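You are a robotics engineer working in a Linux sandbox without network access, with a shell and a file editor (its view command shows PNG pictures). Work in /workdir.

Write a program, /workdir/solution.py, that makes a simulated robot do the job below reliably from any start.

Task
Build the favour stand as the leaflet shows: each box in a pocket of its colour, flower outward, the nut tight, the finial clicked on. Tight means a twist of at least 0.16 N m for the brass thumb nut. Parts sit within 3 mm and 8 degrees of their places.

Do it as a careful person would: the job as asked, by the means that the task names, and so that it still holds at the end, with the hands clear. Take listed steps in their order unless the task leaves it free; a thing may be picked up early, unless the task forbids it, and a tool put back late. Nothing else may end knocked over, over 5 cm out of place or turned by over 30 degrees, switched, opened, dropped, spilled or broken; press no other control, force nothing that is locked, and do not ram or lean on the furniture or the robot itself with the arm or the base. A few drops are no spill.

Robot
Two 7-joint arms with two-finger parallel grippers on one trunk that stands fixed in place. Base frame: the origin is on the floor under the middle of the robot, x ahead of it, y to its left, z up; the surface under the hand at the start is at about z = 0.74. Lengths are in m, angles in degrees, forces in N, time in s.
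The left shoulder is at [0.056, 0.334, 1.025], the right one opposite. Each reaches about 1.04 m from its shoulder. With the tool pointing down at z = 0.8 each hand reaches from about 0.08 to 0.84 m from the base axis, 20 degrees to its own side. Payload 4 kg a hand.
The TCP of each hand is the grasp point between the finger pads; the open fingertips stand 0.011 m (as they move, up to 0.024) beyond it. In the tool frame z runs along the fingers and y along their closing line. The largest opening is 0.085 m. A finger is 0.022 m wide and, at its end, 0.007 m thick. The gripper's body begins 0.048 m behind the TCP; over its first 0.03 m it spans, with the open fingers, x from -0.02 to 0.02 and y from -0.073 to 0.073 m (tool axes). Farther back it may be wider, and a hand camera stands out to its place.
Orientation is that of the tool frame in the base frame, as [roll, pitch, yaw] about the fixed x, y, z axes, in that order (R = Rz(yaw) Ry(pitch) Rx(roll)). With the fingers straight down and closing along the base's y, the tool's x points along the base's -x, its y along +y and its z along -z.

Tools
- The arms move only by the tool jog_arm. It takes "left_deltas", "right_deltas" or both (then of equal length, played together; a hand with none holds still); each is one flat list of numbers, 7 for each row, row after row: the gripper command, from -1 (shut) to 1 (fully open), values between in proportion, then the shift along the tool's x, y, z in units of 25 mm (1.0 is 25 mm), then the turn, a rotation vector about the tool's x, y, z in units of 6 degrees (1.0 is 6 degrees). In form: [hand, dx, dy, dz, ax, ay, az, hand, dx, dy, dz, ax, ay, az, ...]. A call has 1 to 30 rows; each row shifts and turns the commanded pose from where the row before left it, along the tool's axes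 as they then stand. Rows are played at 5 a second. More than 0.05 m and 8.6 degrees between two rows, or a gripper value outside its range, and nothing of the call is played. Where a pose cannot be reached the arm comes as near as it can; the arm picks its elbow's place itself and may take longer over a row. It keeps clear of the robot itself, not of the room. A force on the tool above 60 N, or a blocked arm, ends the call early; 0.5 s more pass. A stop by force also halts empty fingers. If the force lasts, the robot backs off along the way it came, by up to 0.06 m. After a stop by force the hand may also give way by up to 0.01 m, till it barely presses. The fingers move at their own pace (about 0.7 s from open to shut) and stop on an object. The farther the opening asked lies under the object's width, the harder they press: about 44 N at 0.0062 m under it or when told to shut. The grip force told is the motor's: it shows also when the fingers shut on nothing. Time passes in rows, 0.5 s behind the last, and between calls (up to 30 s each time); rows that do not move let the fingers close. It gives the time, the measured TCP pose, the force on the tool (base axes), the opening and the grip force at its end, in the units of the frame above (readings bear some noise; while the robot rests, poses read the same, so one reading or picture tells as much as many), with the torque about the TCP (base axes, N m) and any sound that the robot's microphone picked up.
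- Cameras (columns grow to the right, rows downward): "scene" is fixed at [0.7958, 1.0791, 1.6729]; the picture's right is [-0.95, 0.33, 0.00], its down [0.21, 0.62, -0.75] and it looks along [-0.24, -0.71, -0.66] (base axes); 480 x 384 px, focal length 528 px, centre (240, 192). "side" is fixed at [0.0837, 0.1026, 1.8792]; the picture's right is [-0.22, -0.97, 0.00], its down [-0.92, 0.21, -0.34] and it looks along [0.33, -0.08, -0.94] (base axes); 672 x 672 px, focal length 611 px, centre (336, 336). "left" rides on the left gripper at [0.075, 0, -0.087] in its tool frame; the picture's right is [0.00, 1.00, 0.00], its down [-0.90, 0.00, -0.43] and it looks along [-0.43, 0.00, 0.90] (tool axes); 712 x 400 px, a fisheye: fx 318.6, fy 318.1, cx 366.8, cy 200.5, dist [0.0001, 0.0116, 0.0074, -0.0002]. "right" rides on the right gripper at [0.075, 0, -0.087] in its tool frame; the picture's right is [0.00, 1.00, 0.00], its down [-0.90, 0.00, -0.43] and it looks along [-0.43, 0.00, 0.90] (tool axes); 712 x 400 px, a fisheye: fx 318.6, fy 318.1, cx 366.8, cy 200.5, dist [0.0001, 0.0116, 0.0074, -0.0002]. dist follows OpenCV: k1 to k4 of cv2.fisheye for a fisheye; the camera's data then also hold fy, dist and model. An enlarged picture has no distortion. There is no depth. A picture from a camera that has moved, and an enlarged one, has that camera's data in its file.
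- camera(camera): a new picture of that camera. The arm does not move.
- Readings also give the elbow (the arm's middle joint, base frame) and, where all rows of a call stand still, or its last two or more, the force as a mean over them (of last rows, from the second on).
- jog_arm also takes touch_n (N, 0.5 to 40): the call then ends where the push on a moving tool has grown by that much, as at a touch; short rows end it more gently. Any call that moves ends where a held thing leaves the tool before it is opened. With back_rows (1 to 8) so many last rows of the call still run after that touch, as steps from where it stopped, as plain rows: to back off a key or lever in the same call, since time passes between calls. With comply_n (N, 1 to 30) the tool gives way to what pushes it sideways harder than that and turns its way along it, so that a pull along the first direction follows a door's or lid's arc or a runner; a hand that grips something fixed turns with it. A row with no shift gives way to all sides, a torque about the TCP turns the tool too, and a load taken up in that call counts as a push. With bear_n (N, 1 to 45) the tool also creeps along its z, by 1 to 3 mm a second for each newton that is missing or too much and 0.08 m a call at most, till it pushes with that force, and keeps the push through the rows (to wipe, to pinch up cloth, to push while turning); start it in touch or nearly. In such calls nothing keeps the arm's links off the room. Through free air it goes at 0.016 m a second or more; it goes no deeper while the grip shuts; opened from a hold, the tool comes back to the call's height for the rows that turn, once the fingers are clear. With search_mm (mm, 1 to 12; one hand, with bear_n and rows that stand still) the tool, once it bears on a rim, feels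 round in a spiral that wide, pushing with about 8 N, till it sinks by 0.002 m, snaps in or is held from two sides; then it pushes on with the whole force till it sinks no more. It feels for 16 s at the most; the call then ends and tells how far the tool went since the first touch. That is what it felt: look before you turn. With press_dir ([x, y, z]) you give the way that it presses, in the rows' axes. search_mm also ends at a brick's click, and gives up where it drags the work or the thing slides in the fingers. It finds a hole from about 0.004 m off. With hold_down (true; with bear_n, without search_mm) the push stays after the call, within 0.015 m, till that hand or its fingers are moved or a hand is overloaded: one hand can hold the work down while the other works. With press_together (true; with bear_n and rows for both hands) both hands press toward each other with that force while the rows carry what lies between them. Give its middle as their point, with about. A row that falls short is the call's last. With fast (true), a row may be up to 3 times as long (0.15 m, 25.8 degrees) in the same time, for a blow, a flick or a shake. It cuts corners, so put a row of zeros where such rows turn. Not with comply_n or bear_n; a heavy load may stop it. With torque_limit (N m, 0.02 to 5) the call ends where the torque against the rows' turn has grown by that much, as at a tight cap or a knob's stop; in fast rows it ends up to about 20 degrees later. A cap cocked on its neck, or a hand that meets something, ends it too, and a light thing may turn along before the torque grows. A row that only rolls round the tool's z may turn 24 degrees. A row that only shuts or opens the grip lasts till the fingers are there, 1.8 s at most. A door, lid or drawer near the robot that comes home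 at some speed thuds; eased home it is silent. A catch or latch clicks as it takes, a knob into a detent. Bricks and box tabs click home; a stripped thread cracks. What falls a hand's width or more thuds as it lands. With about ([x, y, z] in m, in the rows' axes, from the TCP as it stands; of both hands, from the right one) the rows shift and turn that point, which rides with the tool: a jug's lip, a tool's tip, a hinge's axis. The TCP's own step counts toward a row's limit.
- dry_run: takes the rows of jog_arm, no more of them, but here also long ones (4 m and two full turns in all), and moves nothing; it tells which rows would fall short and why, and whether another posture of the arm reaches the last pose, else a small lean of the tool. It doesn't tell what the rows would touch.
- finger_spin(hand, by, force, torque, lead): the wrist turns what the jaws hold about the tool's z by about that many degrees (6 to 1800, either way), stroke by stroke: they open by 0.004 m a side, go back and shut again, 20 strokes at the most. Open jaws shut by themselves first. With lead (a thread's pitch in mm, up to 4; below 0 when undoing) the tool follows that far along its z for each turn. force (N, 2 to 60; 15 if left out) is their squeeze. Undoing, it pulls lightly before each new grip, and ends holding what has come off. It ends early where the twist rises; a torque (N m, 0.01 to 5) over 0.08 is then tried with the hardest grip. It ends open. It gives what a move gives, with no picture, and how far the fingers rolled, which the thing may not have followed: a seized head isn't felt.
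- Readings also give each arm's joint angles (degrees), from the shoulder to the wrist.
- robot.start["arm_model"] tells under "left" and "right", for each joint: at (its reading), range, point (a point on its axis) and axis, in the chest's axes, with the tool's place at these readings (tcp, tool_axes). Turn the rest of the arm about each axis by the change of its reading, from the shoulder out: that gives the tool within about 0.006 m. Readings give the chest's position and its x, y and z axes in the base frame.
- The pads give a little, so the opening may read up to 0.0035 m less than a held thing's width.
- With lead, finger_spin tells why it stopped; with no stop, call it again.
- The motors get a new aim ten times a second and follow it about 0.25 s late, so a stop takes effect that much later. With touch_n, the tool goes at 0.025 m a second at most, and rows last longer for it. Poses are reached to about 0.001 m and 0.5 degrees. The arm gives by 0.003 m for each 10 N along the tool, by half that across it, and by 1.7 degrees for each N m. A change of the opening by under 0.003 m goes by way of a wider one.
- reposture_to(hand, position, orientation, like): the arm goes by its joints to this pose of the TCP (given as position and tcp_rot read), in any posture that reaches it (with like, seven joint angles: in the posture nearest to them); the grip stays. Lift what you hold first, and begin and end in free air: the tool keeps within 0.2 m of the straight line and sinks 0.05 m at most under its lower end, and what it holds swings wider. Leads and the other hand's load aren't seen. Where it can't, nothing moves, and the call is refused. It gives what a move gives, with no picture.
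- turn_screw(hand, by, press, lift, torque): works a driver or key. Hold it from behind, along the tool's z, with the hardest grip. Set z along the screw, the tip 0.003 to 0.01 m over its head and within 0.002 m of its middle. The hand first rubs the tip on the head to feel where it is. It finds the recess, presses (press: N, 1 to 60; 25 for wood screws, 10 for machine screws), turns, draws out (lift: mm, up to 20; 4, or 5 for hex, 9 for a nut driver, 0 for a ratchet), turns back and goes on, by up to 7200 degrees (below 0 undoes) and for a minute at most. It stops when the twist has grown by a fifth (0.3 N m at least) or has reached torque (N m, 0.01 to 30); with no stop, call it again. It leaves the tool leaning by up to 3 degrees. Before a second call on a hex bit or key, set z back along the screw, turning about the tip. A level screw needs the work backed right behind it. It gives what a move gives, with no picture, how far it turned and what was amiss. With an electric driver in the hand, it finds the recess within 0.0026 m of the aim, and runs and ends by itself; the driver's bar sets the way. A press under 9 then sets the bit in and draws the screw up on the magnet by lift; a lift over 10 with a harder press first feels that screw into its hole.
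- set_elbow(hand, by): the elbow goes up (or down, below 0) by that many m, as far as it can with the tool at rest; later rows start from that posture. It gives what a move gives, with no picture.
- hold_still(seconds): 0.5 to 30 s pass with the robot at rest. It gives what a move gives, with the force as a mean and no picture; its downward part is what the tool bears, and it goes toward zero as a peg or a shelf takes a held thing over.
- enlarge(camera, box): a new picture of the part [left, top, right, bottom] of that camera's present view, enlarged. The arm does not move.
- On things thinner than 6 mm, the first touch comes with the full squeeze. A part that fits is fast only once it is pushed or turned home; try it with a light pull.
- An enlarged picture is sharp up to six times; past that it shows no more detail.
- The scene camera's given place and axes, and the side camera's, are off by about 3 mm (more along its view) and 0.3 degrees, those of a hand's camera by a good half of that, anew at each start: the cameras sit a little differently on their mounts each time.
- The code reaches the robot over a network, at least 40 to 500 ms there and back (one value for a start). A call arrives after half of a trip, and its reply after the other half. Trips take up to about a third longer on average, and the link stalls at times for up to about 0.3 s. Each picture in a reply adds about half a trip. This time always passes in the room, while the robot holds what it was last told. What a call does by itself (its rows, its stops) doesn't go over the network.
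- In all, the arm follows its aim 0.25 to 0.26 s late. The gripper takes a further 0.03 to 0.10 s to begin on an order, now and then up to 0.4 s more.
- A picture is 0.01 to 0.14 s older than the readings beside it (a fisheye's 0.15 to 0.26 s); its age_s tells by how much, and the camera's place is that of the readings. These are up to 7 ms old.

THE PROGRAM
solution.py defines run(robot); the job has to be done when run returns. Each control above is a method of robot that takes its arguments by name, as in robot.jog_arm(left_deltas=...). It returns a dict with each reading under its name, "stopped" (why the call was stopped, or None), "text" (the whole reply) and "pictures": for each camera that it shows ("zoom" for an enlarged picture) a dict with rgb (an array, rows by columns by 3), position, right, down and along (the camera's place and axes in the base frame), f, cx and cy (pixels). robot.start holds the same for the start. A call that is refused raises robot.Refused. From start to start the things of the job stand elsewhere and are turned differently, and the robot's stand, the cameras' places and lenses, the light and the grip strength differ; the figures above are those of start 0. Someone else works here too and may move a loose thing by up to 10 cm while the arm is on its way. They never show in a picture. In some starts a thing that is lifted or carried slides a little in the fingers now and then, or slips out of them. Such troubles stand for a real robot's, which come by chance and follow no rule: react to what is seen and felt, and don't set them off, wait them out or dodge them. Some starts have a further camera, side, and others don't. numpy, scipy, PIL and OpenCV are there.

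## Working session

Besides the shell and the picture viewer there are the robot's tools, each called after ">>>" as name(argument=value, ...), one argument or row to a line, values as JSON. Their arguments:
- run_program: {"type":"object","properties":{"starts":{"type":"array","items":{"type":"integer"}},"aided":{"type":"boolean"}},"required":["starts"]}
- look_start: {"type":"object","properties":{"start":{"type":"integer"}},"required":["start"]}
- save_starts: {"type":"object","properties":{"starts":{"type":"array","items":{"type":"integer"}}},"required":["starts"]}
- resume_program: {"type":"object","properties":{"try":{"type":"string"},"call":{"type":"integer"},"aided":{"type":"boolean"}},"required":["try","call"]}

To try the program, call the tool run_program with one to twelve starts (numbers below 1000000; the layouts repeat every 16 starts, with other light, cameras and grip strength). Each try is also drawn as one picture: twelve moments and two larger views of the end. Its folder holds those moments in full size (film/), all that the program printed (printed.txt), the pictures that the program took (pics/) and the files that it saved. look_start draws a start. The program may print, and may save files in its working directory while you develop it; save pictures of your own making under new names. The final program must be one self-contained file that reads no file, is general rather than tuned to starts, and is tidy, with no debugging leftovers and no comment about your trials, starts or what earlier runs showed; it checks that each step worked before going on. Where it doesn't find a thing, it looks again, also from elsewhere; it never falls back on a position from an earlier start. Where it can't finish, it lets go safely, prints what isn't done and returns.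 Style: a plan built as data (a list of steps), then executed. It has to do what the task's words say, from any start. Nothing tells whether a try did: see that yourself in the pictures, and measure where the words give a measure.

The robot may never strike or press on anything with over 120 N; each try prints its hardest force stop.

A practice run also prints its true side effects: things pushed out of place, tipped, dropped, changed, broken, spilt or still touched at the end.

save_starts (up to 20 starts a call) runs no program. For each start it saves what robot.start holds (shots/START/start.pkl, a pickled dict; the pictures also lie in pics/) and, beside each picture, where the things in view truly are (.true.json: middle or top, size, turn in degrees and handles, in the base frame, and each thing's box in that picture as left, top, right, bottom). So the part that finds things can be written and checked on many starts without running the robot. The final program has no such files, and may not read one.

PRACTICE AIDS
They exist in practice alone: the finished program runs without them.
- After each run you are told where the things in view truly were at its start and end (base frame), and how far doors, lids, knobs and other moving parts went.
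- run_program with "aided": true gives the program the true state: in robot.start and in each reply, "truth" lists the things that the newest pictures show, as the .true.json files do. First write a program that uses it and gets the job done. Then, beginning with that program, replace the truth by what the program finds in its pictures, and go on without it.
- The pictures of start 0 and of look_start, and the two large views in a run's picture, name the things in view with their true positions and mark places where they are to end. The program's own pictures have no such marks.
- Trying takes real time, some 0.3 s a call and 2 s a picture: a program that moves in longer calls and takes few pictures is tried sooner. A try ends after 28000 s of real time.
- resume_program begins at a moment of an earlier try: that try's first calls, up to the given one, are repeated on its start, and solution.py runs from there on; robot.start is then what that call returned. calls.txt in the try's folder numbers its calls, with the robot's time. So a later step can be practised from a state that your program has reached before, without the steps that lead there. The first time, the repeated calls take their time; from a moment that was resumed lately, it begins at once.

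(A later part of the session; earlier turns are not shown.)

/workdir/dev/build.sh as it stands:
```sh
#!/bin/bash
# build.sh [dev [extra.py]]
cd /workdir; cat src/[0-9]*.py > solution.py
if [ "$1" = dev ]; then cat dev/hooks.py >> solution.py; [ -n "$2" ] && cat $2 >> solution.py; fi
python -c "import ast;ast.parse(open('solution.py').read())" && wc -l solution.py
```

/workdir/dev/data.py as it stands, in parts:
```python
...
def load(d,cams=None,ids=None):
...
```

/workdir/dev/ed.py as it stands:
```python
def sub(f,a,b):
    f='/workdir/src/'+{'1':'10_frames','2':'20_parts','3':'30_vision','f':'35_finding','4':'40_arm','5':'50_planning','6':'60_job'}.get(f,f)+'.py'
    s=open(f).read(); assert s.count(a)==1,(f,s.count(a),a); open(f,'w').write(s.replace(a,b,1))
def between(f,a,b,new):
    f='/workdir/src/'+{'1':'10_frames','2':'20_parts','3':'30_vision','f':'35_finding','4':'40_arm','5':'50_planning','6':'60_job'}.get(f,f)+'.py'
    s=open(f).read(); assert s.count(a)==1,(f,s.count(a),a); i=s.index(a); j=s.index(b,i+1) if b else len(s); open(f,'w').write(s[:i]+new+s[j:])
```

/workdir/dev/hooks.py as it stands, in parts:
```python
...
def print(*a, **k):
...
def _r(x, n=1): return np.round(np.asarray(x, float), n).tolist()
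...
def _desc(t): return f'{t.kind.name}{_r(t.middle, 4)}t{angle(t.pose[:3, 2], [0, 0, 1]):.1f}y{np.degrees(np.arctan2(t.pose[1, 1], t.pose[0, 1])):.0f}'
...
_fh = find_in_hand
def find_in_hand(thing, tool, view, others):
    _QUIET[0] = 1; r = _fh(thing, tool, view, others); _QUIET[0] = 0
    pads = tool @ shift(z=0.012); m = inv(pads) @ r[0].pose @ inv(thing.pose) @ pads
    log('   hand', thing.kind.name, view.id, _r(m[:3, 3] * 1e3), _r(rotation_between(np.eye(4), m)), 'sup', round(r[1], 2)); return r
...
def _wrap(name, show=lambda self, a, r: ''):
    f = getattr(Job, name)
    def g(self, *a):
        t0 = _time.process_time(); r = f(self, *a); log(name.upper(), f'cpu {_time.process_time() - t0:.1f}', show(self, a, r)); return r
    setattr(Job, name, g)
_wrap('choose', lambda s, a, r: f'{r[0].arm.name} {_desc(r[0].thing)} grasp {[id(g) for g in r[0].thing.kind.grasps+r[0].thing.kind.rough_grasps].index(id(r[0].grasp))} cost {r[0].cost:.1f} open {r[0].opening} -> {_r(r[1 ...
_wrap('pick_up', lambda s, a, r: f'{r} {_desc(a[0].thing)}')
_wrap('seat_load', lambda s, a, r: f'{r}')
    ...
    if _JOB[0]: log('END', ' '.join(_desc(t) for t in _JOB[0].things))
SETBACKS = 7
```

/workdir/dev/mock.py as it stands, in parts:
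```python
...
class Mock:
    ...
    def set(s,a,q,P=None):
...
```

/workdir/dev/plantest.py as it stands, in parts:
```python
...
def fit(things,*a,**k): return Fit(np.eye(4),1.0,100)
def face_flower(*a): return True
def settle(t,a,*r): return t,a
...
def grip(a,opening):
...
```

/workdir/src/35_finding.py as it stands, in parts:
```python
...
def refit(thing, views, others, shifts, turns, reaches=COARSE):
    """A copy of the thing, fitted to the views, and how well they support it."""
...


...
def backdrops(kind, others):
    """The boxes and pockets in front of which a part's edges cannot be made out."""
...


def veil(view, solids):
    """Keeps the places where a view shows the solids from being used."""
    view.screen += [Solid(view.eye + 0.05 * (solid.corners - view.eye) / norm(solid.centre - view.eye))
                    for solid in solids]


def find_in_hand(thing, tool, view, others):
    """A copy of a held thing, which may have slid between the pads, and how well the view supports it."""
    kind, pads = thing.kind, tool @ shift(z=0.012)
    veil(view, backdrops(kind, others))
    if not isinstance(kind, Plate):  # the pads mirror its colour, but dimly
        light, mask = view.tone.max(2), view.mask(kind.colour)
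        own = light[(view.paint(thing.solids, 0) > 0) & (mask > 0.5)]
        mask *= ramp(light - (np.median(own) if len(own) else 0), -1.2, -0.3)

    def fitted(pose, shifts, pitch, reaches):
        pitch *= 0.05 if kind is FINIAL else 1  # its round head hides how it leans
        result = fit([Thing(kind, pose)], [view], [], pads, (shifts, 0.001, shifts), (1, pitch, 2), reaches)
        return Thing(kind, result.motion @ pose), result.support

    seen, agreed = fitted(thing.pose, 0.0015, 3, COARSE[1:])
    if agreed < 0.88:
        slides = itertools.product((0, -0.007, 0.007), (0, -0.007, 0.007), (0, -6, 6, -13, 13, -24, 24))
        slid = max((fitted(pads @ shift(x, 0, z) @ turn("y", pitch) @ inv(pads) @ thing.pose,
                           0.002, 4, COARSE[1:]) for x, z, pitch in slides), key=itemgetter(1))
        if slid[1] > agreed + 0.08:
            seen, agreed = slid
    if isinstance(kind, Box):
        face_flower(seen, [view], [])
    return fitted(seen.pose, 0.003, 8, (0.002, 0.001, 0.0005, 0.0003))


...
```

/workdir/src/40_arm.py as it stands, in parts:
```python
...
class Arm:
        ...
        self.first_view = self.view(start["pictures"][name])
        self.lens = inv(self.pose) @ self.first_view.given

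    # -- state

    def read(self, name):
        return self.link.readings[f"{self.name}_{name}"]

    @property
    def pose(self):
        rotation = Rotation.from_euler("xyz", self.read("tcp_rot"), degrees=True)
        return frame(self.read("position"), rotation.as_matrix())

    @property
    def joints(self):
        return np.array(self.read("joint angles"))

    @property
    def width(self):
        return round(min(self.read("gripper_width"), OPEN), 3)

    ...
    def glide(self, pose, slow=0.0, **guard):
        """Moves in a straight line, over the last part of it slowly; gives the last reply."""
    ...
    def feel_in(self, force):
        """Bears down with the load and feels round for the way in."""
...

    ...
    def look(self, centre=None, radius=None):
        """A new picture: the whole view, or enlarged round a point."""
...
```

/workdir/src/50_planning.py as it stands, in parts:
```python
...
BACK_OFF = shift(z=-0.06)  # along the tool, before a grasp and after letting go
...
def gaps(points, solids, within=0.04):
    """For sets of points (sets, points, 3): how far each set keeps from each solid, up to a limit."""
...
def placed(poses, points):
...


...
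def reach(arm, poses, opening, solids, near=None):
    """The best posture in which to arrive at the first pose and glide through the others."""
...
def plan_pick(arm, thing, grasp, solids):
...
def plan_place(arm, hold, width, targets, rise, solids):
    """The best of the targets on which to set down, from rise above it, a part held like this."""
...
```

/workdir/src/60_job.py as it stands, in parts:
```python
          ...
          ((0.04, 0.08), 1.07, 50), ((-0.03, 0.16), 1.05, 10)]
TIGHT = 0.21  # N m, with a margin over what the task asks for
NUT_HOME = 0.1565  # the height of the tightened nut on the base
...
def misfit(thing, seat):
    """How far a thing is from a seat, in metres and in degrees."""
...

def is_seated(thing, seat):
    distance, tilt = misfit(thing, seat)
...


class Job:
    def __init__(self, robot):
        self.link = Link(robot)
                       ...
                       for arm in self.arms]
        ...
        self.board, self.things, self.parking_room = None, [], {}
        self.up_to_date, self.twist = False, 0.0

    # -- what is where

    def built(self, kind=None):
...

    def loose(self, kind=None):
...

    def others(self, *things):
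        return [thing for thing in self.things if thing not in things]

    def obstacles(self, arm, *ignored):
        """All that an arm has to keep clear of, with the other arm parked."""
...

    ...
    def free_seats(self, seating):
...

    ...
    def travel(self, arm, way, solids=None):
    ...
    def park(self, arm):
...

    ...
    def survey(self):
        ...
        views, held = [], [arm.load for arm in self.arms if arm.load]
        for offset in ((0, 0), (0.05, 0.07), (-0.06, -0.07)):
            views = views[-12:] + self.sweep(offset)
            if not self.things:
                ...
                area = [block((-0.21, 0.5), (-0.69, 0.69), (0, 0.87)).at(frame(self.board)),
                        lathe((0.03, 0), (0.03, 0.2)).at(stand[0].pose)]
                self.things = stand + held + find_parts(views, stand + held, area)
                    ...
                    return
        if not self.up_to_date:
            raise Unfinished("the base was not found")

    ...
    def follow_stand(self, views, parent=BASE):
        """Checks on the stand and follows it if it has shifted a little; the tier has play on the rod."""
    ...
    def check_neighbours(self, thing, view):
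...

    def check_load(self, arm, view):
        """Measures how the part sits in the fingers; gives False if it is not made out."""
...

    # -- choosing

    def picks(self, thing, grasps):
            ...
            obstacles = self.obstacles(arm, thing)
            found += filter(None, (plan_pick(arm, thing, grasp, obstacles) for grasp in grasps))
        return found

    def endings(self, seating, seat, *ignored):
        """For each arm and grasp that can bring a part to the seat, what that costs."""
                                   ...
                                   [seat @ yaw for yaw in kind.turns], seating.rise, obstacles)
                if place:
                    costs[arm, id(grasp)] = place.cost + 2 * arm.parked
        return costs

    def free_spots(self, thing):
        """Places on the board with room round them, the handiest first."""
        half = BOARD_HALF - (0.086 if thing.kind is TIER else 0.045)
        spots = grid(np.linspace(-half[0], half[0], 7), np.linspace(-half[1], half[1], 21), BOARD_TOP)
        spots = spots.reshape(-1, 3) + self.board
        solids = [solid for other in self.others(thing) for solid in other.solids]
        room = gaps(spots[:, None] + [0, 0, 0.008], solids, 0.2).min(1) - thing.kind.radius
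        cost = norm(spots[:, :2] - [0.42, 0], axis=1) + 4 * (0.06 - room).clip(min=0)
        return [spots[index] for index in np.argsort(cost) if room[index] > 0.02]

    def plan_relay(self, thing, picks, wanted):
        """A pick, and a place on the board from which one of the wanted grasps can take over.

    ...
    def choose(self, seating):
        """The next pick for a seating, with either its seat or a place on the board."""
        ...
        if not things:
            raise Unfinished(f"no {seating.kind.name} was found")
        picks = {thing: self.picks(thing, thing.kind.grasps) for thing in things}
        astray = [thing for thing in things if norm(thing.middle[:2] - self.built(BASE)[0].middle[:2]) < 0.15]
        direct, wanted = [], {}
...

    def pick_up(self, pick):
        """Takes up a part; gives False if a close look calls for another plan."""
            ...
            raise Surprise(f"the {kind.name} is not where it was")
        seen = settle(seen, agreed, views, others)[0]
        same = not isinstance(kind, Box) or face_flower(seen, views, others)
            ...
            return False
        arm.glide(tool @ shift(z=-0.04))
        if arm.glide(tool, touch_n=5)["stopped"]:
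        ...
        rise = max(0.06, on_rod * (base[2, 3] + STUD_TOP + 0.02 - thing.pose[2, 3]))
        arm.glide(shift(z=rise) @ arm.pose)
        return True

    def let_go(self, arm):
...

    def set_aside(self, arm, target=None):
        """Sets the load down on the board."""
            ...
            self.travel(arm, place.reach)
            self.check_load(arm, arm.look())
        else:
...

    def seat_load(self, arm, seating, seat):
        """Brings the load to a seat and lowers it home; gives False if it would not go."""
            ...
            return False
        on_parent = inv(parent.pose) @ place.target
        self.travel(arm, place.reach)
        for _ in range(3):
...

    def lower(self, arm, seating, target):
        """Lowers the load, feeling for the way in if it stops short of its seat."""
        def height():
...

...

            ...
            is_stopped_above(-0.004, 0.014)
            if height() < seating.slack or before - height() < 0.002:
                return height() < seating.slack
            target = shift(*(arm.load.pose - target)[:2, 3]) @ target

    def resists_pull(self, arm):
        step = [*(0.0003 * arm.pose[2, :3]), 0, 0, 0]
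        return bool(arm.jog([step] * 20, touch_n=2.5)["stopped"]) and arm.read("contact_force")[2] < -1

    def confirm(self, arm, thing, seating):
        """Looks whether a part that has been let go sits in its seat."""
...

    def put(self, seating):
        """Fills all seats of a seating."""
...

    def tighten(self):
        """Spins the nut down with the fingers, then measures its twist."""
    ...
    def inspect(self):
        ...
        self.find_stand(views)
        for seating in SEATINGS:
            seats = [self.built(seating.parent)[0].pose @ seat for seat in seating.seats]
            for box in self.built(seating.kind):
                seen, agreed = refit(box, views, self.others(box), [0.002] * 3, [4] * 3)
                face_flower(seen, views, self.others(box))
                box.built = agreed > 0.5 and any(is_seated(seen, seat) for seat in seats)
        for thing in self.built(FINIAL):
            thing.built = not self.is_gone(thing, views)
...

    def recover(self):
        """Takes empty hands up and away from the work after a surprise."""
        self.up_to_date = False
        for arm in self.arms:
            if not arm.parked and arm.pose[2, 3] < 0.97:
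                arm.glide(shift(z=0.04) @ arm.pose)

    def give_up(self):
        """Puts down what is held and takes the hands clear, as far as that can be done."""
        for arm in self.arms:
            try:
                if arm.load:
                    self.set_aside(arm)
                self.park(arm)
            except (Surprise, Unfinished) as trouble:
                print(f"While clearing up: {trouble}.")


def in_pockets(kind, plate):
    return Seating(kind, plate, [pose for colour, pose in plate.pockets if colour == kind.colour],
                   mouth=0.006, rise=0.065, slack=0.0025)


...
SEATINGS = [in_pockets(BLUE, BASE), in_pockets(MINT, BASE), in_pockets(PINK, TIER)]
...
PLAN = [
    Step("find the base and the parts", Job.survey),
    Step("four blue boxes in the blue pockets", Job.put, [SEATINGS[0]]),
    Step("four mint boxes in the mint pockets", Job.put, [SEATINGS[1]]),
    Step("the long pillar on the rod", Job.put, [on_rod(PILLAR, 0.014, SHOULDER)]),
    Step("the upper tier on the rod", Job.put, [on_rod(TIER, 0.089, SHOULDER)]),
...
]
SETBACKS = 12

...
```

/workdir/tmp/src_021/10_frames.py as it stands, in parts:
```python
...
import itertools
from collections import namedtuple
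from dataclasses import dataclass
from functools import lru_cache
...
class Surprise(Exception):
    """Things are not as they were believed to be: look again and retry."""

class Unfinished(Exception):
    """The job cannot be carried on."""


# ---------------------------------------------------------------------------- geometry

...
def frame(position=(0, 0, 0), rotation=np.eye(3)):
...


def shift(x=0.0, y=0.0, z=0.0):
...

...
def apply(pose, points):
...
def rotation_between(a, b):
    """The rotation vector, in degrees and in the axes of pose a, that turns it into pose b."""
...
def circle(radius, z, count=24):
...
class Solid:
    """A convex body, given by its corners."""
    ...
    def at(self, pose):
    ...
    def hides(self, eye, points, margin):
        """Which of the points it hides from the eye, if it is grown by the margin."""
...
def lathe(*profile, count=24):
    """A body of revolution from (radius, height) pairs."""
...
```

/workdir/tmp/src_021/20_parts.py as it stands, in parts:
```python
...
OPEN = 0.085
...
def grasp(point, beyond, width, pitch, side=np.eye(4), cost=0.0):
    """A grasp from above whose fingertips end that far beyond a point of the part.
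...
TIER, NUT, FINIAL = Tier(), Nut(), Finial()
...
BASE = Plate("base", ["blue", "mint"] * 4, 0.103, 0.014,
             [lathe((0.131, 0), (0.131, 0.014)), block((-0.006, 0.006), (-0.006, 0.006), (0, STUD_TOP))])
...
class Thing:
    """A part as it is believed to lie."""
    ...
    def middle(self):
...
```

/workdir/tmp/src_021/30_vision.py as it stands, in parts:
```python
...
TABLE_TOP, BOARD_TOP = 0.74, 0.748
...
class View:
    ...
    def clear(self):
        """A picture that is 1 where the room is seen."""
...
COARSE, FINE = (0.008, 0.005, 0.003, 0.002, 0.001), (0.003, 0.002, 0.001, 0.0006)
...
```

```bash
cd /workdir; cat > tmp/e1.py <<'E'
from ed import *
sub('1','from collections import namedtuple\n','from collections import Counter, namedtuple\nfrom contextlib import suppress\n')
sub('6','''TIGHT = 0.21 ''','''OTHER_VIEWS = [(0.05, 0.07), (-0.06, -0.07), (0.06, -0.05), (-0.04, 0.08), (0.1, 0)]  # shifts of these
TIGHT = 0.21 ''')
between('6','def is_seated(','class Job','''def is_seated(thing, seat, leeway=1.0):
    distance, tilt = misfit(thing, seat)
    if not isinstance(thing.kind, Box):  # the rod centres it
        return distance < 0.005 and tilt < 7
    return distance < 0.003 * leeway and tilt < 7 * leeway


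''')
sub('6','''        self.up_to_date, self.twist = False, 0.0
''','''        self.up_to_date, self.twist = False, 0.0
        self.other_views = itertools.cycle(OTHER_VIEWS)
        self.attempts = Counter()  # with each arm and grasp, since a part last went in
''')
sub('6','''    def others(self, *things):''','''    @property
    def progress(self):
        return len(self.built()) + (self.twist >= TIGHT)

    def others(self, *things):''')
sub('6','''        for offset in ((0, 0), (0.05, 0.07), (-0.06, -0.07)):
''','''        for offset in itertools.chain([(0, 0)], itertools.islice(self.other_views, 2)):
''')
sub('6','lathe((0.03, 0), (0.03, 0.2)).at(stand[0].pose)]','lathe((0.1, 0), (0.1, 0.2)).at(stand[0].pose)]')
sub('6','''        if not self.up_to_date:
            raise Unfinished("the base was not found")''','''        if not self.up_to_date:
            raise Surprise("the base was not found")''')
between('6','    def check_load(','    # -- choosing','''    def check_load(self, arm):
        """Measures how the part sits in the fingers; gives False if it is not made out."""
        thing = arm.load
        view = arm.look(thing.middle, thing.kind.radius + 0.012)
        seen, agreed = find_in_hand(thing, arm.pose, view, self.others(thing))
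        if agreed > 0.5:
            thing.pose, arm.hold = seen.pose, inv(arm.pose) @ seen.pose
        return agreed > 0.5

    def lookout(self, arm, way):
        """A stop next to the end of a way, at which the load is not seen against its own colour."""
        kind, eye, solids = arm.load.kind, arm.lens[:3, 3], self.obstacles(arm)
        edges = np.vstack([group.points for group in kind.edges(apply(inv(arm.hold), eye))])
        beyond, alike = 4 * apply(arm.hold, edges) - 3 * eye, backdrops(kind, self.others(arm.load))

        def cost(offset):
            pose = frame(offset) @ way.pose
            blurred = sum(solid.hides(apply(pose, eye), apply(pose, beyond), 0.003) for solid in alike)
            return np.mean(blurred > 0) + 2.5 * norm(offset)

        offsets = np.vstack([np.zeros(3), circle(0.035, 0.01, 8), circle(0.07, 0.02, 8)])
        for offset in sorted(offsets, key=cost):
            poses = [frame(share * offset) @ way.pose for share in (1, 0.5, 0)]
            if not offset.any():
                return way
            if gaps(placed(np.array(poses[:2]), arm.skin), solids).min() > 0.008:
                stop = reach(arm, poses, arm.width, solids, way.joints)
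                if stop and abs(stop.joints - way.joints).max() < 25:
                    return stop

''')
sub('6','''            found += filter(None, (plan_pick(arm, thing, grasp, obstacles) for grasp in grasps))
        return found
''','''            found += filter(None, (plan_pick(arm, thing, grasp, obstacles) for grasp in grasps))
        return [pick._replace(cost=pick.cost + 5 * max(self.attempts[pick.arm, id(pick.grasp)] - 1, 0))
                for pick in found]
''')
sub('6','raise Unfinished(f"no {seating.kind.name} was found")','raise Surprise(f"no {seating.kind.name} was found")')
between('6','    def pick_up(','        arm.glide(tool @ shift(z=-0.04))','''    def examine(self, pick):
        """Looks at a part from close by; gives False if that calls for another plan."""
        arm, thing, kind = pick.arm, pick.thing, pick.thing.kind
        self.travel(arm, pick.reach)
        arm.grip(pick.opening)
        view, others = arm.look(), self.others(thing)
        self.check_neighbours(thing, view)
        if not isinstance(kind, (Box, Plate)):
            view = arm.look(thing.middle, kind.radius + 0.015)
        seen, agreed = refit(Thing(kind, thing.pose @ pick.symmetry), [view], others,
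                             (0.004, 0.004, 0.001), (3, 3, 8))
        if agreed < 0.6:
            raise Surprise(f"the {kind.name} is not where it was")
        seen = settle(seen, agreed, [view], others)[0]
        same = not isinstance(kind, Box) or face_flower(seen, [view], others)
        thing.pose, tool = seen.pose, seen.pose @ pick.grasp.pose
        return same and reach(arm, [tool @ BACK_OFF, tool], pick.opening, self.obstacles(arm, thing))

    def pick_up(self, pick):
        arm, thing, kind = pick.arm, pick.thing, pick.thing.kind
        tool = thing.pose @ pick.grasp.pose
''')
sub('6','''        arm.glide(shift(z=rise) @ arm.pose)
        return True
''','''        arm.glide(shift(z=rise) @ arm.pose)
''')
sub('6','self.check_load(arm, arm.look())','self.check_load(arm)')
between('6','        on_parent = inv(parent.pose) @ place.target\n','    def lower(','''        on_parent, lookout = inv(parent.pose) @ place.target, self.lookout(arm, place.reach)
        self.travel(arm, lookout)
        for attempt in range(3):
            self.follow_stand([arm.look()], seating.parent)
            target = parent.pose @ on_parent
            if not (self.check_load(arm) and norm(rotation_between(thing.pose, target)) < 30
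                    and plan_place(arm, arm.hold, arm.width, [target], seating.rise, self.obstacles(arm))):
                return False
            above = shift(z=seating.rise) @ target @ inv(arm.hold)
            arm.glide(above)
            if self.lower(arm, seating, target, insist=attempt > 0):
                return True
            arm.glide(shift(z=(above - arm.pose)[2, 3]) @ arm.pose)
            arm.glide(lookout.pose)
        return False

''')
sub('6','def lower(self, arm, seating, target):','def lower(self, arm, seating, target, insist):')
sub('6','''            if height() < seating.slack or before - height() < 0.002:
                return height() < seating.slack
            target = shift(*(arm.load.pose - target)[:2, 3]) @ target
''','''            if height() < seating.slack or before - height() < 0.002:
                break
            target = shift(*(arm.load.pose - target)[:2, 3]) @ target
        if insist and seating.slack <= height() < seating.mouth:
            arm.feel_in(5)
        return height() < seating.slack
''')
between('6','    def put(self','    def tighten','''    def adopt(self, things, seating, leeway):
        """Counts those of the things as built that lie in a seat as they are."""
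        for thing in things:
            if thing.kind is seating.kind is not FINIAL and all(arm.load is not thing for arm in self.arms):
                thing.built = any(is_seated(thing, seat, leeway) for seat in self.free_seats(seating))
        return any(thing.built for thing in things)

    def put(self, seating):
        """Fills all seats of a seating."""
        self.adopt(self.loose(), seating, leeway=0.5)
        for _ in range(6 * len(seating.seats)):
            for arm in self.arms:
                if arm.load:
                    self.set_aside(arm)
            if not self.free_seats(seating):
                return
            pick, target, is_seat = self.choose(seating)
            self.attempts[pick.arm, id(pick.grasp)] += 1
            if not self.examine(pick) or self.adopt([pick.thing], seating, leeway=0.8):
                continue
            self.pick_up(pick)
            if not is_seat:
                self.set_aside(pick.arm, target)
            elif self.seat_load(pick.arm, seating, target):
                self.let_go(pick.arm)
                self.confirm(pick.arm, pick.thing, seating)
                self.attempts.clear()
            else:
                raise Surprise(f"the {seating.kind.name} did not go in")
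        if self.free_seats(seating):
            raise Surprise(f"the {seating.kind.name} would not go into its place")

''')
between('6','        for seating in SEATINGS:\n','        for thing in self.built(FINIAL)','''        for seating in SEATINGS:
            seats = [self.built(seating.parent)[0].pose @ seat for seat in seating.seats]
            for box in self.built(seating.kind):
                box.pose, others = min(seats, key=lambda seat: misfit(box, seat)[0]), self.others(box)
                result = fit([box], views, others, frame(box.middle), [0.001] * 3, [1.5] * 3, FINE)
                box.built = (result.count < 20 or result.support > 0.55) and face_flower(box, views, others)
''')
between('6','    def recover(','def in_pockets','''    def recover(self):
        """Takes the hands up and away from the work after a surprise, and sets down what they hold."""
        self.up_to_date = False
        for arm in self.arms:
            if not (arm.parked or arm.load):  # what lay between its fingers may be anywhere now
                self.things = [thing for thing in self.things
                               if thing.built or norm(thing.middle - arm.pose[:3, 3]) > 0.06]
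                arm.grip(min(arm.width + 0.011, OPEN))
                arm.glide(shift(z=np.clip(0.97 - arm.pose[2, 3], 0, 0.04)) @ arm.pose)
            elif arm.load:
                with suppress(Surprise):
                    self.set_aside(arm)

    def give_up(self):
        """Puts down what is held and takes the hands clear, as far as that can be done."""
        self.recover()
        for arm in self.arms:
            with suppress(Surprise):
                self.park(arm)


''')
between('6','SETBACKS = 12',None,'''PATIENCE = 6  # so many surprises in a row, with nothing gained between them, end the job


def run(robot):
    """Works through the plan. After a surprise it starts over; steps that are done pass at once."""
    job, done, progress, setbacks = Job(robot), 0, 0, 0
    while setbacks < PATIENCE:
        try:
            if setbacks:
                job.recover()
            for done, step in enumerate(PLAN):
                step.action(job, *step.arguments)
            print("The favour stand is built.")
            return
        except Surprise as surprise:
            print(f"Looking again: {surprise}.")
            setbacks = 1 if job.progress > progress else setbacks + 1
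            progress = max(progress, job.progress)
    job.give_up()
    print("Not done: " + "; ".join(step.words for step in PLAN[done:]) + ".")
''')
sub('1','''class Unfinished(Exception):
    """The job cannot be carried on."""


''','')
E
dev/py tmp/e1.py; grep -n Unfinished src/* dev/*.py; cat dev/plantest.py
```

```text
dev/plantest.py:43:        j.notes.append('FAIL '+repr(e)+('' if isinstance(e,(Surprise,Unfinished)) and not VERB else traceback.format_exc()[-900*VERB-1:]))
exec(open('/workdir/dev/mock.py').read())
import traceback
np.set_printoptions(precision=3,suppress=True)
def fit(things,*a,**k): return Fit(np.eye(4),1.0,100)
def face_flower(*a): return True
def settle(t,a,*r): return t,a
def colour_share(*a): return 1
VERB='-v' in sys.argv
def setup(n):
    m=Mock(n); j=Job(m); m.job=j; m.part={}
    D=pickle.load(open(f'/workdir/tmp/layout{n}.pkl','rb'))
    for arm in sorted(j.arms, key=lambda arm: -abs(arm.pose[1, 3])): j.park(arm)
    j.board=D['board']; j.room=furniture(j.board)+[leaflet_solid(D['leaf'])]
    j.things=[Thing(KINDS[k],p,b) for k,p,b in D['things']]; j.up_to_date=True
    return m,j
_pu=Job.pick_up; _lg=Job.let_go; _ch=Job.choose; _grip=Arm.grip
def pu(s,pick):
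    s.link.robot.next=pick; return _pu(s,pick)
def grip(a,opening):
    m=a.link.robot; p=getattr(m,'next',None)
    if p and p.arm is a and opening<p.grasp.width: m.part[a.name]=p.grasp.width; m.next=None
    elif opening>m.part.get(a.name,0): m.part[a.name]=0
    _grip(a,opening)
def ch(s,seating):
    t0=time.process_time(); r=_ch(s,seating); p=r[0]; k=p.thing.kind
    s.notes.append(f"{k.name.split()[-1 if 'box' not in k.name else 0][:3]}{p.arm.name[0].upper()}{[id(g) for g in k.grasps+k.rough_grasps].index(id(p.grasp))}:{p.cost:.0f}{'' if r[2] else '>RELAY'}"+(f'({time.process_time()-t0:.0f}s)' if time.process_time()-t0>6 else ''))
    if VERB: print(s.notes[-1],p.thing.middle,r[1][:3,3],flush=True)
    return r
Job.pick_up=pu; Arm.grip=grip; Job.choose=ch
_jog=Mock.jog_arm
def jog(s,**k):
    h='left' if 'left_deltas' in k else 'right'; a=s.arm(h); out=_jog(s,**k)
    return out
Mock.jog_arm=jog
_conf=Job.confirm
if __name__=='__main__':
  for n in [int(a) for a in sys.argv[1:] if a[0]!='-']:
    t0=time.process_time(); m,j=setup(n); j.notes=[]
    try:
        if '-s' in sys.argv: print('views',len(j.sweep((0,0))),len(j.sweep((0.05,0.07))),len(j.sweep((-0.06,-0.07))),[len(j.circle_stand(a,(260,180,100))) for a in j.arms],m.t); continue
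        for step in PLAN[1:]: step.action(j,*step.arguments)
    except Exception as e:
        j.notes.append('FAIL '+repr(e)+('' if isinstance(e,(Surprise,Unfinished)) and not VERB else traceback.format_exc()[-900*VERB-1:]))
    print(n,f'sim {m.t:.0f} cpu {time.process_time()-t0:.0f} calls {m.calls}',' '.join(j.notes),flush=True)
```

```bash
cd /workdir; cat > tmp/e2.py <<'E'
from ed import *
sub('1','from dataclasses import','from copy import copy\nfrom dataclasses import')
between('f','def veil(','def find_in_hand','''def veiled(view, solids):
    """A view of which the places that show the solids are not used."""
    view = copy(view)
    view.screen = view.screen + [Solid(view.eye + 0.05 * (solid.corners - view.eye) / norm(solid.centre - view.eye))
                                 for solid in solids]
    return view


''')
sub('f','''    veil(view, backdrops(kind, others))
''','''    views = [veiled(view, backdrops(kind, others))]
''')
sub('f','fit([Thing(kind, pose)], [view], [], pads,','fit([Thing(kind, pose)], views, [], pads,')
sub('6','''        seen, agreed = refit(Thing(kind, thing.pose @ pick.symmetry), [view], others,
''','''        views = [view if is_astray(thing, self.built(BASE)[0]) else veiled(view, backdrops(kind, others))]
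        seen, agreed = refit(Thing(kind, thing.pose @ pick.symmetry), views, others,
''')
sub('6','settle(seen, agreed, [view], others)[0]','settle(seen, agreed, views, others)[0]')
sub('6','''class Job:''','''def is_astray(thing, base):
    """Whether a loose thing has come to lie on the stand."""
    return norm((thing.middle - base.middle)[:2]) < 0.15


class Job:''')
sub('6','if norm(thing.middle[:2] - self.built(BASE)[0].middle[:2]) < 0.15]','if is_astray(thing, self.built(BASE)[0])]')
between('6','        for offset in sorted(offsets, key=cost):','    # -- choosing','''        for offset in itertools.takewhile(np.any, sorted(offsets, key=cost)):
            poses = np.array([frame(share * offset) @ way.pose for share in (1, 0.5, 0)])
            stop = reach(arm, poses, arm.width, solids, way.joints)
            if (stop and abs(stop.joints - way.joints).max() < 25
                    and gaps(placed(poses[:2], arm.skin), solids).min() > 0.008):
                return stop
        return way

''')
between('6','        if place:\n            self.travel(arm, place.reach)\n','    def seat_load','''        if place:
            self.travel(arm, place.reach)
            self.check_load(arm)
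        else:
            self.park(arm)
        in_place = place and norm(rotation_between(thing.pose, place.target)) < 25
        self.set_down(arm, shift(z=-0.012) @ place.target @ inv(arm.hold) if in_place else None)

    def set_down(self, arm, goal=None):
        """Lowers the load till it touches, straight down unless there is a goal, and lets go."""
        if goal is None:
            goal = shift(z=TABLE_TOP - 0.003 - apply(arm.pose, arm.skin)[:, 2].min()) @ arm.aim
        arm.glide(goal, slow=0.018, touch_n=3)
        self.let_go(arm)

''')
between('6','    def adopt(','    def put(','''    def adopt(self, things, seating, leeway):
        """Counts those of the things as built that lie in a seat as they are; a finial needs its click."""
        for thing in things:
            if thing.kind is seating.kind and thing.kind is not FINIAL:
                thing.built = any(is_seated(thing, seat, leeway) for seat in self.free_seats(seating))
        return any(thing.built for thing in things)

''')
sub('6','''        self.adopt(self.loose(), seating, leeway=0.5)
        for _ in range(6 * len(seating.seats)):
            for arm in self.arms:
                if arm.load:
                    self.set_aside(arm)
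''','''        for arm in self.arms:
            if arm.load:
                self.set_aside(arm)
        self.adopt(self.loose(), seating, leeway=0.5)
        for _ in range(6 * len(seating.seats)):
''')
sub('6','''            with suppress(Surprise):
                self.park(arm)
''','''            with suppress(Surprise):
                if arm.load:
                    self.set_down(arm)
                self.park(arm)
''')
between('6','    job, done, progress, setbacks',None,'''    job, done, progress, setbacks = Job(robot), set(), 0, 0
    while setbacks < PATIENCE:
        try:
            if setbacks:
                job.recover()
            for step in PLAN:
                done.discard(step.words)
                step.action(job, *step.arguments)
                done.add(step.words)
            print("The favour stand is built.")
            return
        except Surprise as surprise:
            print(f"Looking again: {surprise}.")
            setbacks = 1 if job.progress > progress else setbacks + 1
            progress = max(progress, job.progress)
    job.give_up()
    print("Not done: " + "; ".join(step.words for step in PLAN if step.words not in done) + ".")
''')
E
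dev/py tmp/e2.py; sed -i 's/(Surprise,Unfinished)/Surprise/' dev/plantest.py; sed -i 's/^SETBACKS = 7/PATIENCE = 4/' dev/hooks.py
python - <<'E'
s=open('/workdir/dev/hooks.py').read()
s=s.replace("_wrap('pick_up', lambda s, a, r: f'{r} {_desc(a[0].thing)}')","_wrap('examine', lambda s, a, r: f'{bool(r)} {_desc(a[0].thing)}')\n_wrap('pick_up')\n_wrap('lookout', lambda s, a, r: f'{_r((r.pose - a[1].pose)[:3, 3], 3)}')")
s=s.replace("def g(self, *a):\n        t0 = _time.process_time(); r = f(self, *a);","def g(self, *a, **k):\n        t0 = _time.process_time(); r = f(self, *a, **k);")
open('/workdir/dev/hooks.py','w').write(s)
E
cat dev/mock.py | head -70; (dev/py dev/plantest.py 0 1 2 3 4 5 6 7 > tmp/p1.txt &  dev/py dev/plantest.py 8 9 10 11 12 13 14 15 > tmp/p2.txt; wait); cat tmp/p1.txt tmp/p2.txt
```

```text
"""Kinematic stand-in for the robot, to test planning without pictures."""
exec(open('/workdir/dev/data.py').read())
class Refused(Exception): pass
class Mock:
    Refused=Refused
    def __init__(s,n): s.start=pickle.load(open(f'/workdir/shots/{n}/start.pkl','rb')); s.t=0; s.calls=0
    def set(s,a,q,P=None):
        Ps,E=a.forward([q]); P=Ps[0] if P is None else P; h=a.name; s.calls+=1
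        return {h+'_position':P[:3,3].tolist(),h+'_tcp_rot':Rotation.from_matrix(P[:3,:3]).as_euler('xyz',degrees=True).tolist(),h+'_joint angles':list(q),h+'_elbow':E[0],'stopped':None,'t':s.t,'heard':'snap'}
    def arm(s,h): return next(a for a in s.job.arms if a.name==h)
    def reposture_to(s,hand,position,orientation,like):
        a=s.arm(hand); s.t+=1+abs(np.array(like)-a.joints).max()/20
        P=frame(position,Rotation.from_euler('xyz',orientation,degrees=True).as_matrix()); e=norm(a.forward([like])[0][0][:3,3]-position)
        if e>0.002: print('   !! exact ik error',e,np.round(like))
        return s.set(a,np.array(like),P)
    def jog_arm(s,**k):
        h='left' if 'left_deltas' in k else 'right'; a=s.arm(h); P=a.pose; q=a.joints; rows=np.reshape(k[h+'_deltas'],(-1,7))
        assert len(rows)<=30
        for r in rows:
            assert norm(r[1:4])<=2 and (norm(r[4:])<=1.43 or (norm(r[1:6])==0 and abs(r[6])<=4)),r
            P=P@twist([*r[1:4]*0.025,*np.radians(r[4:]*6)])
            if r[1:].any(): q=a.exact(q,P)
        e=norm(a.forward([q])[0][0][:3,3]-P[:3,3])
        if e>0.002: print('   !! jog out of reach',e,np.round(q))
        s.t+=0.9+0.2*len(rows); out=s.set(a,q,P); w=(rows[-1,0]+1)*0.0425; g=getattr(s,'part',{}).get(h,0)
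        out[h+'_gripper_width']=max(w,g); out[h+'_gripper_force']=10*(g>w); return out
    def finger_spin(s,**k): s.t+=170; return {'stopped':'x'}
    def hold_still(s,**k): return {'stopped':None}|{h+'_ft_torque':[0,0,.3*(s.arm(h).opening==0)] for h in ('left','right')}
    def camera(s,camera): return {'pictures':s.start['pictures']}
    def enlarge(s,camera,box): return {'pictures':{'zoom':s.start['pictures'][camera]}}
The nut holds a twist of 0.30 N m.
0 sim 704 cpu 23 calls 240 bluL13:2 bluL12:1 bluL1:3 bluL12:6 minR12:3 minL14:2 minL1:2 minL22:5 pilR0:2 tieR0:1 colR0:3 nutR0:6 pinR2:3 pinR12:1 pinR0:4 pinL2:5 finR0:1
The nut holds a twist of 0.30 N m.
1 sim 747 cpu 28 calls 245 bluL12:3 bluL12:6 bluL13:6 bluL11:10 minL12:1 minL1:3 minR1:3 minL22:4 pilR0:2 tieR3:1 colR0:5 nutR0:6 pinL0:3 pinR20:3 pinR20:3 pinR11:22 finR1:7
The nut holds a twist of 0.30 N m.
2 sim 720 cpu 26 calls 243 bluL12:1 bluL14:1 bluL12:3 bluL12:2 minL12:3 minL12:4 minL12:10 minL9:9 pilL0:3 tieL2:2 colL0:2 nutR0:10 pinR12:1 pinR2:2 pinR16:5 pinR0:2 finR1:5
The nut holds a twist of 0.30 N m.
3 sim 733 cpu 26 calls 241 bluL14:2 bluL12:1 bluL12:3 bluL12:1 minR12:2 minL14:2 minL3:3 minL12:6 pilR0:3 tieR4:1 colR0:2 nutR0:6 pinR12:2 pinR0:2 pinR14:4 pinL12:1 finL0:1
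The nut holds a twist of 0.30 N m.
4 sim 715 cpu 27 calls 242 bluL12:1 bluL12:2 bluL1:5 bluR15:5 minL12:1 minL14:3 minL14:2 minL18:3 pilR0:2 tieR0:1 colR0:2 nutR0:6 pinR2:3 pinR0:4 pinR12:2 pinR17:10 finR0:2
The nut holds a twist of 0.30 N m.
5 sim 728 cpu 21 calls 241 bluL13:2 bluL13:3 bluL12:1 bluL12:4 minL15:6 minL3:2 minL16:2 minL18:6 pilR0:2 tieR5:1 colR0:2 nutR1:13 pinL15:3 pinR20:4 pinL1:6 pinR19:20 finR1:5
The nut holds a twist of 0.30 N m.
6 sim 789 cpu 21 calls 265 bluL13:2 bluL12:1 bluL1:2 bluL33:14>RELAY bluL12:2 minL13:2 minL12:2 minL1:2 minL30:23>RELAY minL12:2 pilR1:12 tieR0:1 colR0:1 nutR1:10 pinR0:1 pinR22:7 pinL4:3 pinR17:4 finR1:4
The nut holds a twist of 0.30 N m.
7 sim 740 cpu 23 calls 244 bluL12:1 bluL12:1 bluL14:2 bluL12:2 minR14:3 minL14:2 minL1:2 minL14:2 pilR0:2 tieR2:1 colR1:11 nutR0:6 pinR0:4 pinR12:1 pinL0:1 pinL0:4 finR1:6
The nut holds a twist of 0.30 N m.
8 sim 740 cpu 22 calls 249 bluR13:10 bluR26:17 bluL1:2 bluL18:4 minR13:2 minR1:3 minL3:2 minL16:2 pilR0:3 tieR5:1 colR0:1 nutR0:12 pinR2:2 pinR13:4 pinR5:3 pinR20:9 finR0:1
The nut holds a twist of 0.30 N m.
9 sim 722 cpu 29 calls 243 bluL12:1 bluL1:3 bluL12:2 bluL1:3 minL12:3 minL1:3 minR3:9 minL13:10 pilR0:2 tieR0:1 colR0:5 nutR0:7 pinR12:2 pinL0:1 pinL12:6 pinL14:8 finL0:10
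The nut holds a twist of 0.30 N m.
10 sim 732 cpu 28 calls 260 bluL12:1 bluL1:3 bluL12:2 bluL13:3 minL12:4 minL14:7 minL12:10 minR12:8 pilR1:9 tieR3:1 colR0:6 nutR1:13 pinR2:3 pinR13:2 pinR0:2 pinR10:8>RELAY pinR0:2 finR0:2
The nut holds a twist of 0.30 N m.
11 sim 744 cpu 23 calls 256 bluR12:1 bluR12:4 bluL12:1 bluL13:2>RELAY bluR12:2 minR1:3 minR12:4 minR22:14 minL14:2 pilR0:2 tieR5:1 colR0:2 nutR0:7 pinR14:2 pinR0:1 pinR0:4 pinR0:3 finR0:3
The nut holds a twist of 0.30 N m.
12 sim 748 cpu 27 calls 244 bluR14:2 bluL12:2 bluL18:7 bluL13:8 minL12:2 minL12:2 minL1:3 minL1:5 pilR0:2 tieR1:1 colR0:3 nutR0:6 pinR0:4 pinR17:5 pinR20:5 pinR6:12 finR1:6
The nut holds a twist of 0.30 N m.
13 sim 709 cpu 25 calls 244 bluL12:1 bluL12:1 bluL12:4 bluL1:3 minL1:3 minL12:1 minL12:1 minL20:4 pilR1:9 tieR1:1 colR0:1 nutR0:9 pinR13:3 pinR18:3 pinL12:1 pinL2:21 finR0:1
The nut holds a twist of 0.30 N m.
14 sim 791 cpu 27 calls 250 bluL14:2 bluL12:2 bluR1:3 bluL20:9 minR12:3 minR12:5 minL12:11 minR15:7 pilR0:1 tieR5:1 colR0:2 nutR1:17 pinR0:5 pinR12:3 pinR17:8 pinL14:8 finR0:2
The nut holds a twist of 0.30 N m.
15 sim 707 cpu 24 calls 239 bluL12:1 bluL12:4 bluL18:3 bluL12:3 minL12:1 minL12:1 minL12:3 minL1:3 pilR1:11 tieR1:0 colR0:6 nutR0:6 pinR1:4 pinR12:1 pinL18:2 pinL4:6 finL0:2
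```

```bash
cd /workdir; df -h . | tail -1; dev/build.sh dev
```

```text
/dev/vda        252G  6.8G   75G   9% /
2087 solution.py
```

>>> run_program(
  starts=[49,51,46],
  aided=true,
)

```text
start 49: the program ran to its end; ended at 1160 s after 500 calls; force stops 0; side effects: favour collar on the floor; picture: runs/026_start49/film.png
truly, at the start (base frame, m): favour stand base middle [0.415, -0.06, 0.838], turned -90.0 degrees; upper tier middle [0.56, -0.313, 0.761], turned -91.0 degrees; long pillar middle [0.494, -0.587, 0.777], turned 124.0 degrees; short collar middle [0.217, -0.457, 0.764], turned 98.0 degrees; small blue favour box middle [0.628, 0.208, 0.763], turned -88.0 degrees; small mint favour box middle [0.414, 0.192, 0.771], turned -26.0 degrees; small blue favour box middle [0.224, 0.345, 0.769], turned 32.0 degrees; small mint favour box middle [0.412, 0.251, 0.771], turned 10.0 degrees; small blue favour box middle [0.562, 0.284, 0.77], turned 138.0 degrees; small mint favour box middle [0.272, 0.204, 0.771], turned -44.0 degrees; small blue favour box middle [0.359, 0.319, 0.771], turned -159.0 degrees; small mint favour box middle [0.218, 0.087, 0.767], turned 87.0 degrees; small pink favour box middle [0.395, 0.419, 0.763], turned 49.0 degrees; small pink favour box middle [0.224, -0.358, 0.769], turned -7.0 degrees; small pink favour box middle [0.219, -0.122, 0.768], turned 121.0 degrees; small pink favour box middle [0.324, -0.282, 0.771], turned 30.0 degrees
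truly, at the end (base frame, m): favour stand base middle [0.415, -0.06, 0.838], turned -90.0 degrees; upper tier middle [0.415, -0.06, 0.85], turned 1.0 degrees; long pillar middle [0.414, -0.06, 0.799], turned -78.0 degrees; short collar middle [0.498, 0.81, 0.02], turned -173.0 degrees; small blue favour box middle [0.517, -0.061, 0.785], turned 90.0 degrees; small mint favour box middle [0.341, 0.012, 0.785], turned -135.0 degrees; small blue favour box middle [0.312, -0.059, 0.785], turned -90.0 degrees; small mint favour box middle [0.487, -0.133, 0.785], turned 46.0 degrees; small blue favour box middle [0.414, 0.044, 0.785], turned 180.0 degrees; small mint favour box middle [0.342, -0.132, 0.785], turned -45.0 degrees; small blue favour box middle [0.415, -0.163, 0.785], turned 0.0 degrees; small mint favour box middle [0.488, 0.014, 0.785], turned 135.0 degrees; small pink favour box middle [0.395, 0.419, 0.763], turned 49.0 degrees; small pink favour box middle [0.223, -0.358, 0.769], turned -6.0 degrees; small pink favour box middle [0.219, -0.122, 0.768], turned 121.0 degrees; small pink favour box middle [0.324, -0.282, 0.771], turned 30.0 degrees
Looking again: the blue box did not go in.
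Looking again: the nut does not sit in its place.
Looking again: the nut does not sit in its place.
Looking again: no short collar was found.
Looking again: no short collar was found.
Not done: the short collar on the rod; the nut on the stud; the nut tight; four pink boxes in the pink pockets; the finial clicked on; a last look, and the hands clear.

start 51: the program ran to its end; ended at 973 s after 427 calls; force stops 0; side effects: none; picture: runs/026_start51/film.png
truly, at the start (base frame, m): favour stand base middle [0.515, -0.06, 0.838], turned -90.0 degrees; upper tier middle [0.56, -0.33, 0.761], turned -90.0 degrees; long pillar middle [0.46, -0.491, 0.785], turned 75.0 degrees; short collar middle [0.728, -0.221, 0.76], turned 37.0 degrees; small blue favour box middle [0.654, 0.283, 0.771], turned 110.0 degrees; small mint favour box middle [0.362, 0.162, 0.771], turned 163.0 degrees; small blue favour box middle [0.515, 0.269, 0.771], turned -154.0 degrees; small mint favour box middle [0.408, 0.24, 0.771], turned -172.0 degrees; small blue favour box middle [0.307, 0.069, 0.763], turned 89.0 degrees; small mint favour box middle [0.638, 0.217, 0.771], turned -20.0 degrees; small blue favour box middle [0.583, 0.288, 0.771], turned 159.0 degrees; small mint favour box middle [0.35, 0.312, 0.771], turned -32.0 degrees; small pink favour box middle [0.347, 0.397, 0.767], turned 180.0 degrees; small pink favour box middle [0.342, -0.18, 0.771], turned -154.0 degrees; small pink favour box middle [0.51, -0.58, 0.763], turned 133.0 degrees; small pink favour box middle [0.438, -0.398, 0.771], turned -97.0 degrees
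truly, at the end (base frame, m): favour stand base middle [0.515, -0.06, 0.838], turned -90.0 degrees; upper tier middle [0.516, -0.06, 0.85], turned -1.0 degrees; long pillar middle [0.515, -0.06, 0.799], turned 146.0 degrees; short collar middle [0.515, -0.06, 0.883], turned 84.0 degrees; small blue favour box middle [0.619, -0.06, 0.785], turned 90.0 degrees; small mint favour box middle [0.589, -0.133, 0.785], turned 45.0 degrees; small blue favour box middle [0.514, 0.042, 0.785], turned 180.0 degrees; small mint favour box middle [0.588, 0.013, 0.785], turned 136.0 degrees; small blue favour box middle [0.515, -0.164, 0.785], turned 0.0 degrees; small mint favour box middle [0.442, -0.134, 0.785], turned -45.0 degrees; small blue favour box middle [0.411, -0.06, 0.785], turned -90.0 degrees; small mint favour box middle [0.443, 0.013, 0.785], turned -135.0 degrees; small pink favour box middle [0.459, -0.06, 0.866], turned -91.0 degrees; small pink favour box middle [0.514, -0.117, 0.866], turned -1.0 degrees; small pink favour box middle [0.516, -0.005, 0.866], turned 180.0 degrees; small pink favour box middle [0.573, -0.06, 0.866], turned 89.0 degrees
Looking again: the mint box is not where it was.
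The nut holds a twist of 0.24 N m.
The favour stand is built.

start 46: the program ran to its end; ended at 1263 s after 536 calls; force stops 0; side effects: none; picture: runs/026_start46/film.png
truly, at the start (base frame, m): favour stand base middle [0.465, -0.11, 0.838], turned -90.0 degrees; upper tier middle [0.614, -0.42, 0.76], turned 13.0 degrees; long pillar middle [0.376, -0.468, 0.785], turned 117.0 degrees; short collar middle [0.691, -0.19, 0.76], turned -78.0 degrees; small blue favour box middle [0.647, -0.082, 0.763], turned -75.0 degrees; small mint favour box middle [0.433, 0.114, 0.771], turned -162.0 degrees; small blue favour box middle [0.548, 0.343, 0.769], turned 174.0 degrees; small mint favour box middle [0.694, 0.239, 0.763], turned 158.0 degrees; small blue favour box middle [0.328, 0.07, 0.771], turned 5.0 degrees; small mint favour box middle [0.273, 0.322, 0.769], turned -173.0 degrees; small blue favour box middle [0.628, 0.316, 0.767], turned 8.0 degrees; small mint favour box middle [0.573, 0.101, 0.771], turned -95.0 degrees; small pink favour box middle [0.717, 0.0, 0.763], turned -169.0 degrees; small pink favour box middle [0.455, -0.575, 0.767], turned -12.0 degrees; small pink favour box middle [0.26, -0.301, 0.763], turned -89.0 degrees; small pink favour box middle [0.566, -0.575, 0.767], turned 28.0 degrees
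truly, at the end (base frame, m): favour stand base middle [0.465, -0.11, 0.838], turned -90.0 degrees; upper tier middle [0.465, -0.109, 0.85], turned 89.0 degrees; long pillar middle [0.464, -0.11, 0.799], turned -172.0 degrees; short collar middle [0.464, -0.11, 0.883], turned -36.0 degrees; small blue favour box middle [0.363, -0.109, 0.785], turned -90.0 degrees; small mint favour box middle [0.537, -0.036, 0.785], turned 135.0 degrees; small blue favour box middle [0.464, -0.006, 0.785], turned 180.0 degrees; small mint favour box middle [0.538, -0.182, 0.785], turned 45.0 degrees; small blue favour box middle [0.568, -0.11, 0.785], turned 90.0 degrees; small mint favour box middle [0.391, -0.036, 0.785], turned -135.0 degrees; small blue favour box middle [0.464, -0.213, 0.785], turned 0.0 degrees; small mint favour box middle [0.392, -0.182, 0.785], turned -45.0 degrees; small pink favour box middle [0.52, -0.11, 0.866], turned 89.0 degrees; small pink favour box middle [0.41, -0.109, 0.866], turned -91.0 degrees; small pink favour box middle [0.464, -0.164, 0.866], turned -1.0 degrees; small pink favour box middle [0.465, -0.053, 0.866], turned 179.0 degrees
Looking again: the blue box is not where it was.
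Looking again: the blue box has left the fingers.
Looking again: the long pillar has left the fingers.
The nut holds a twist of 0.23 N m.
The favour stand is built.
```

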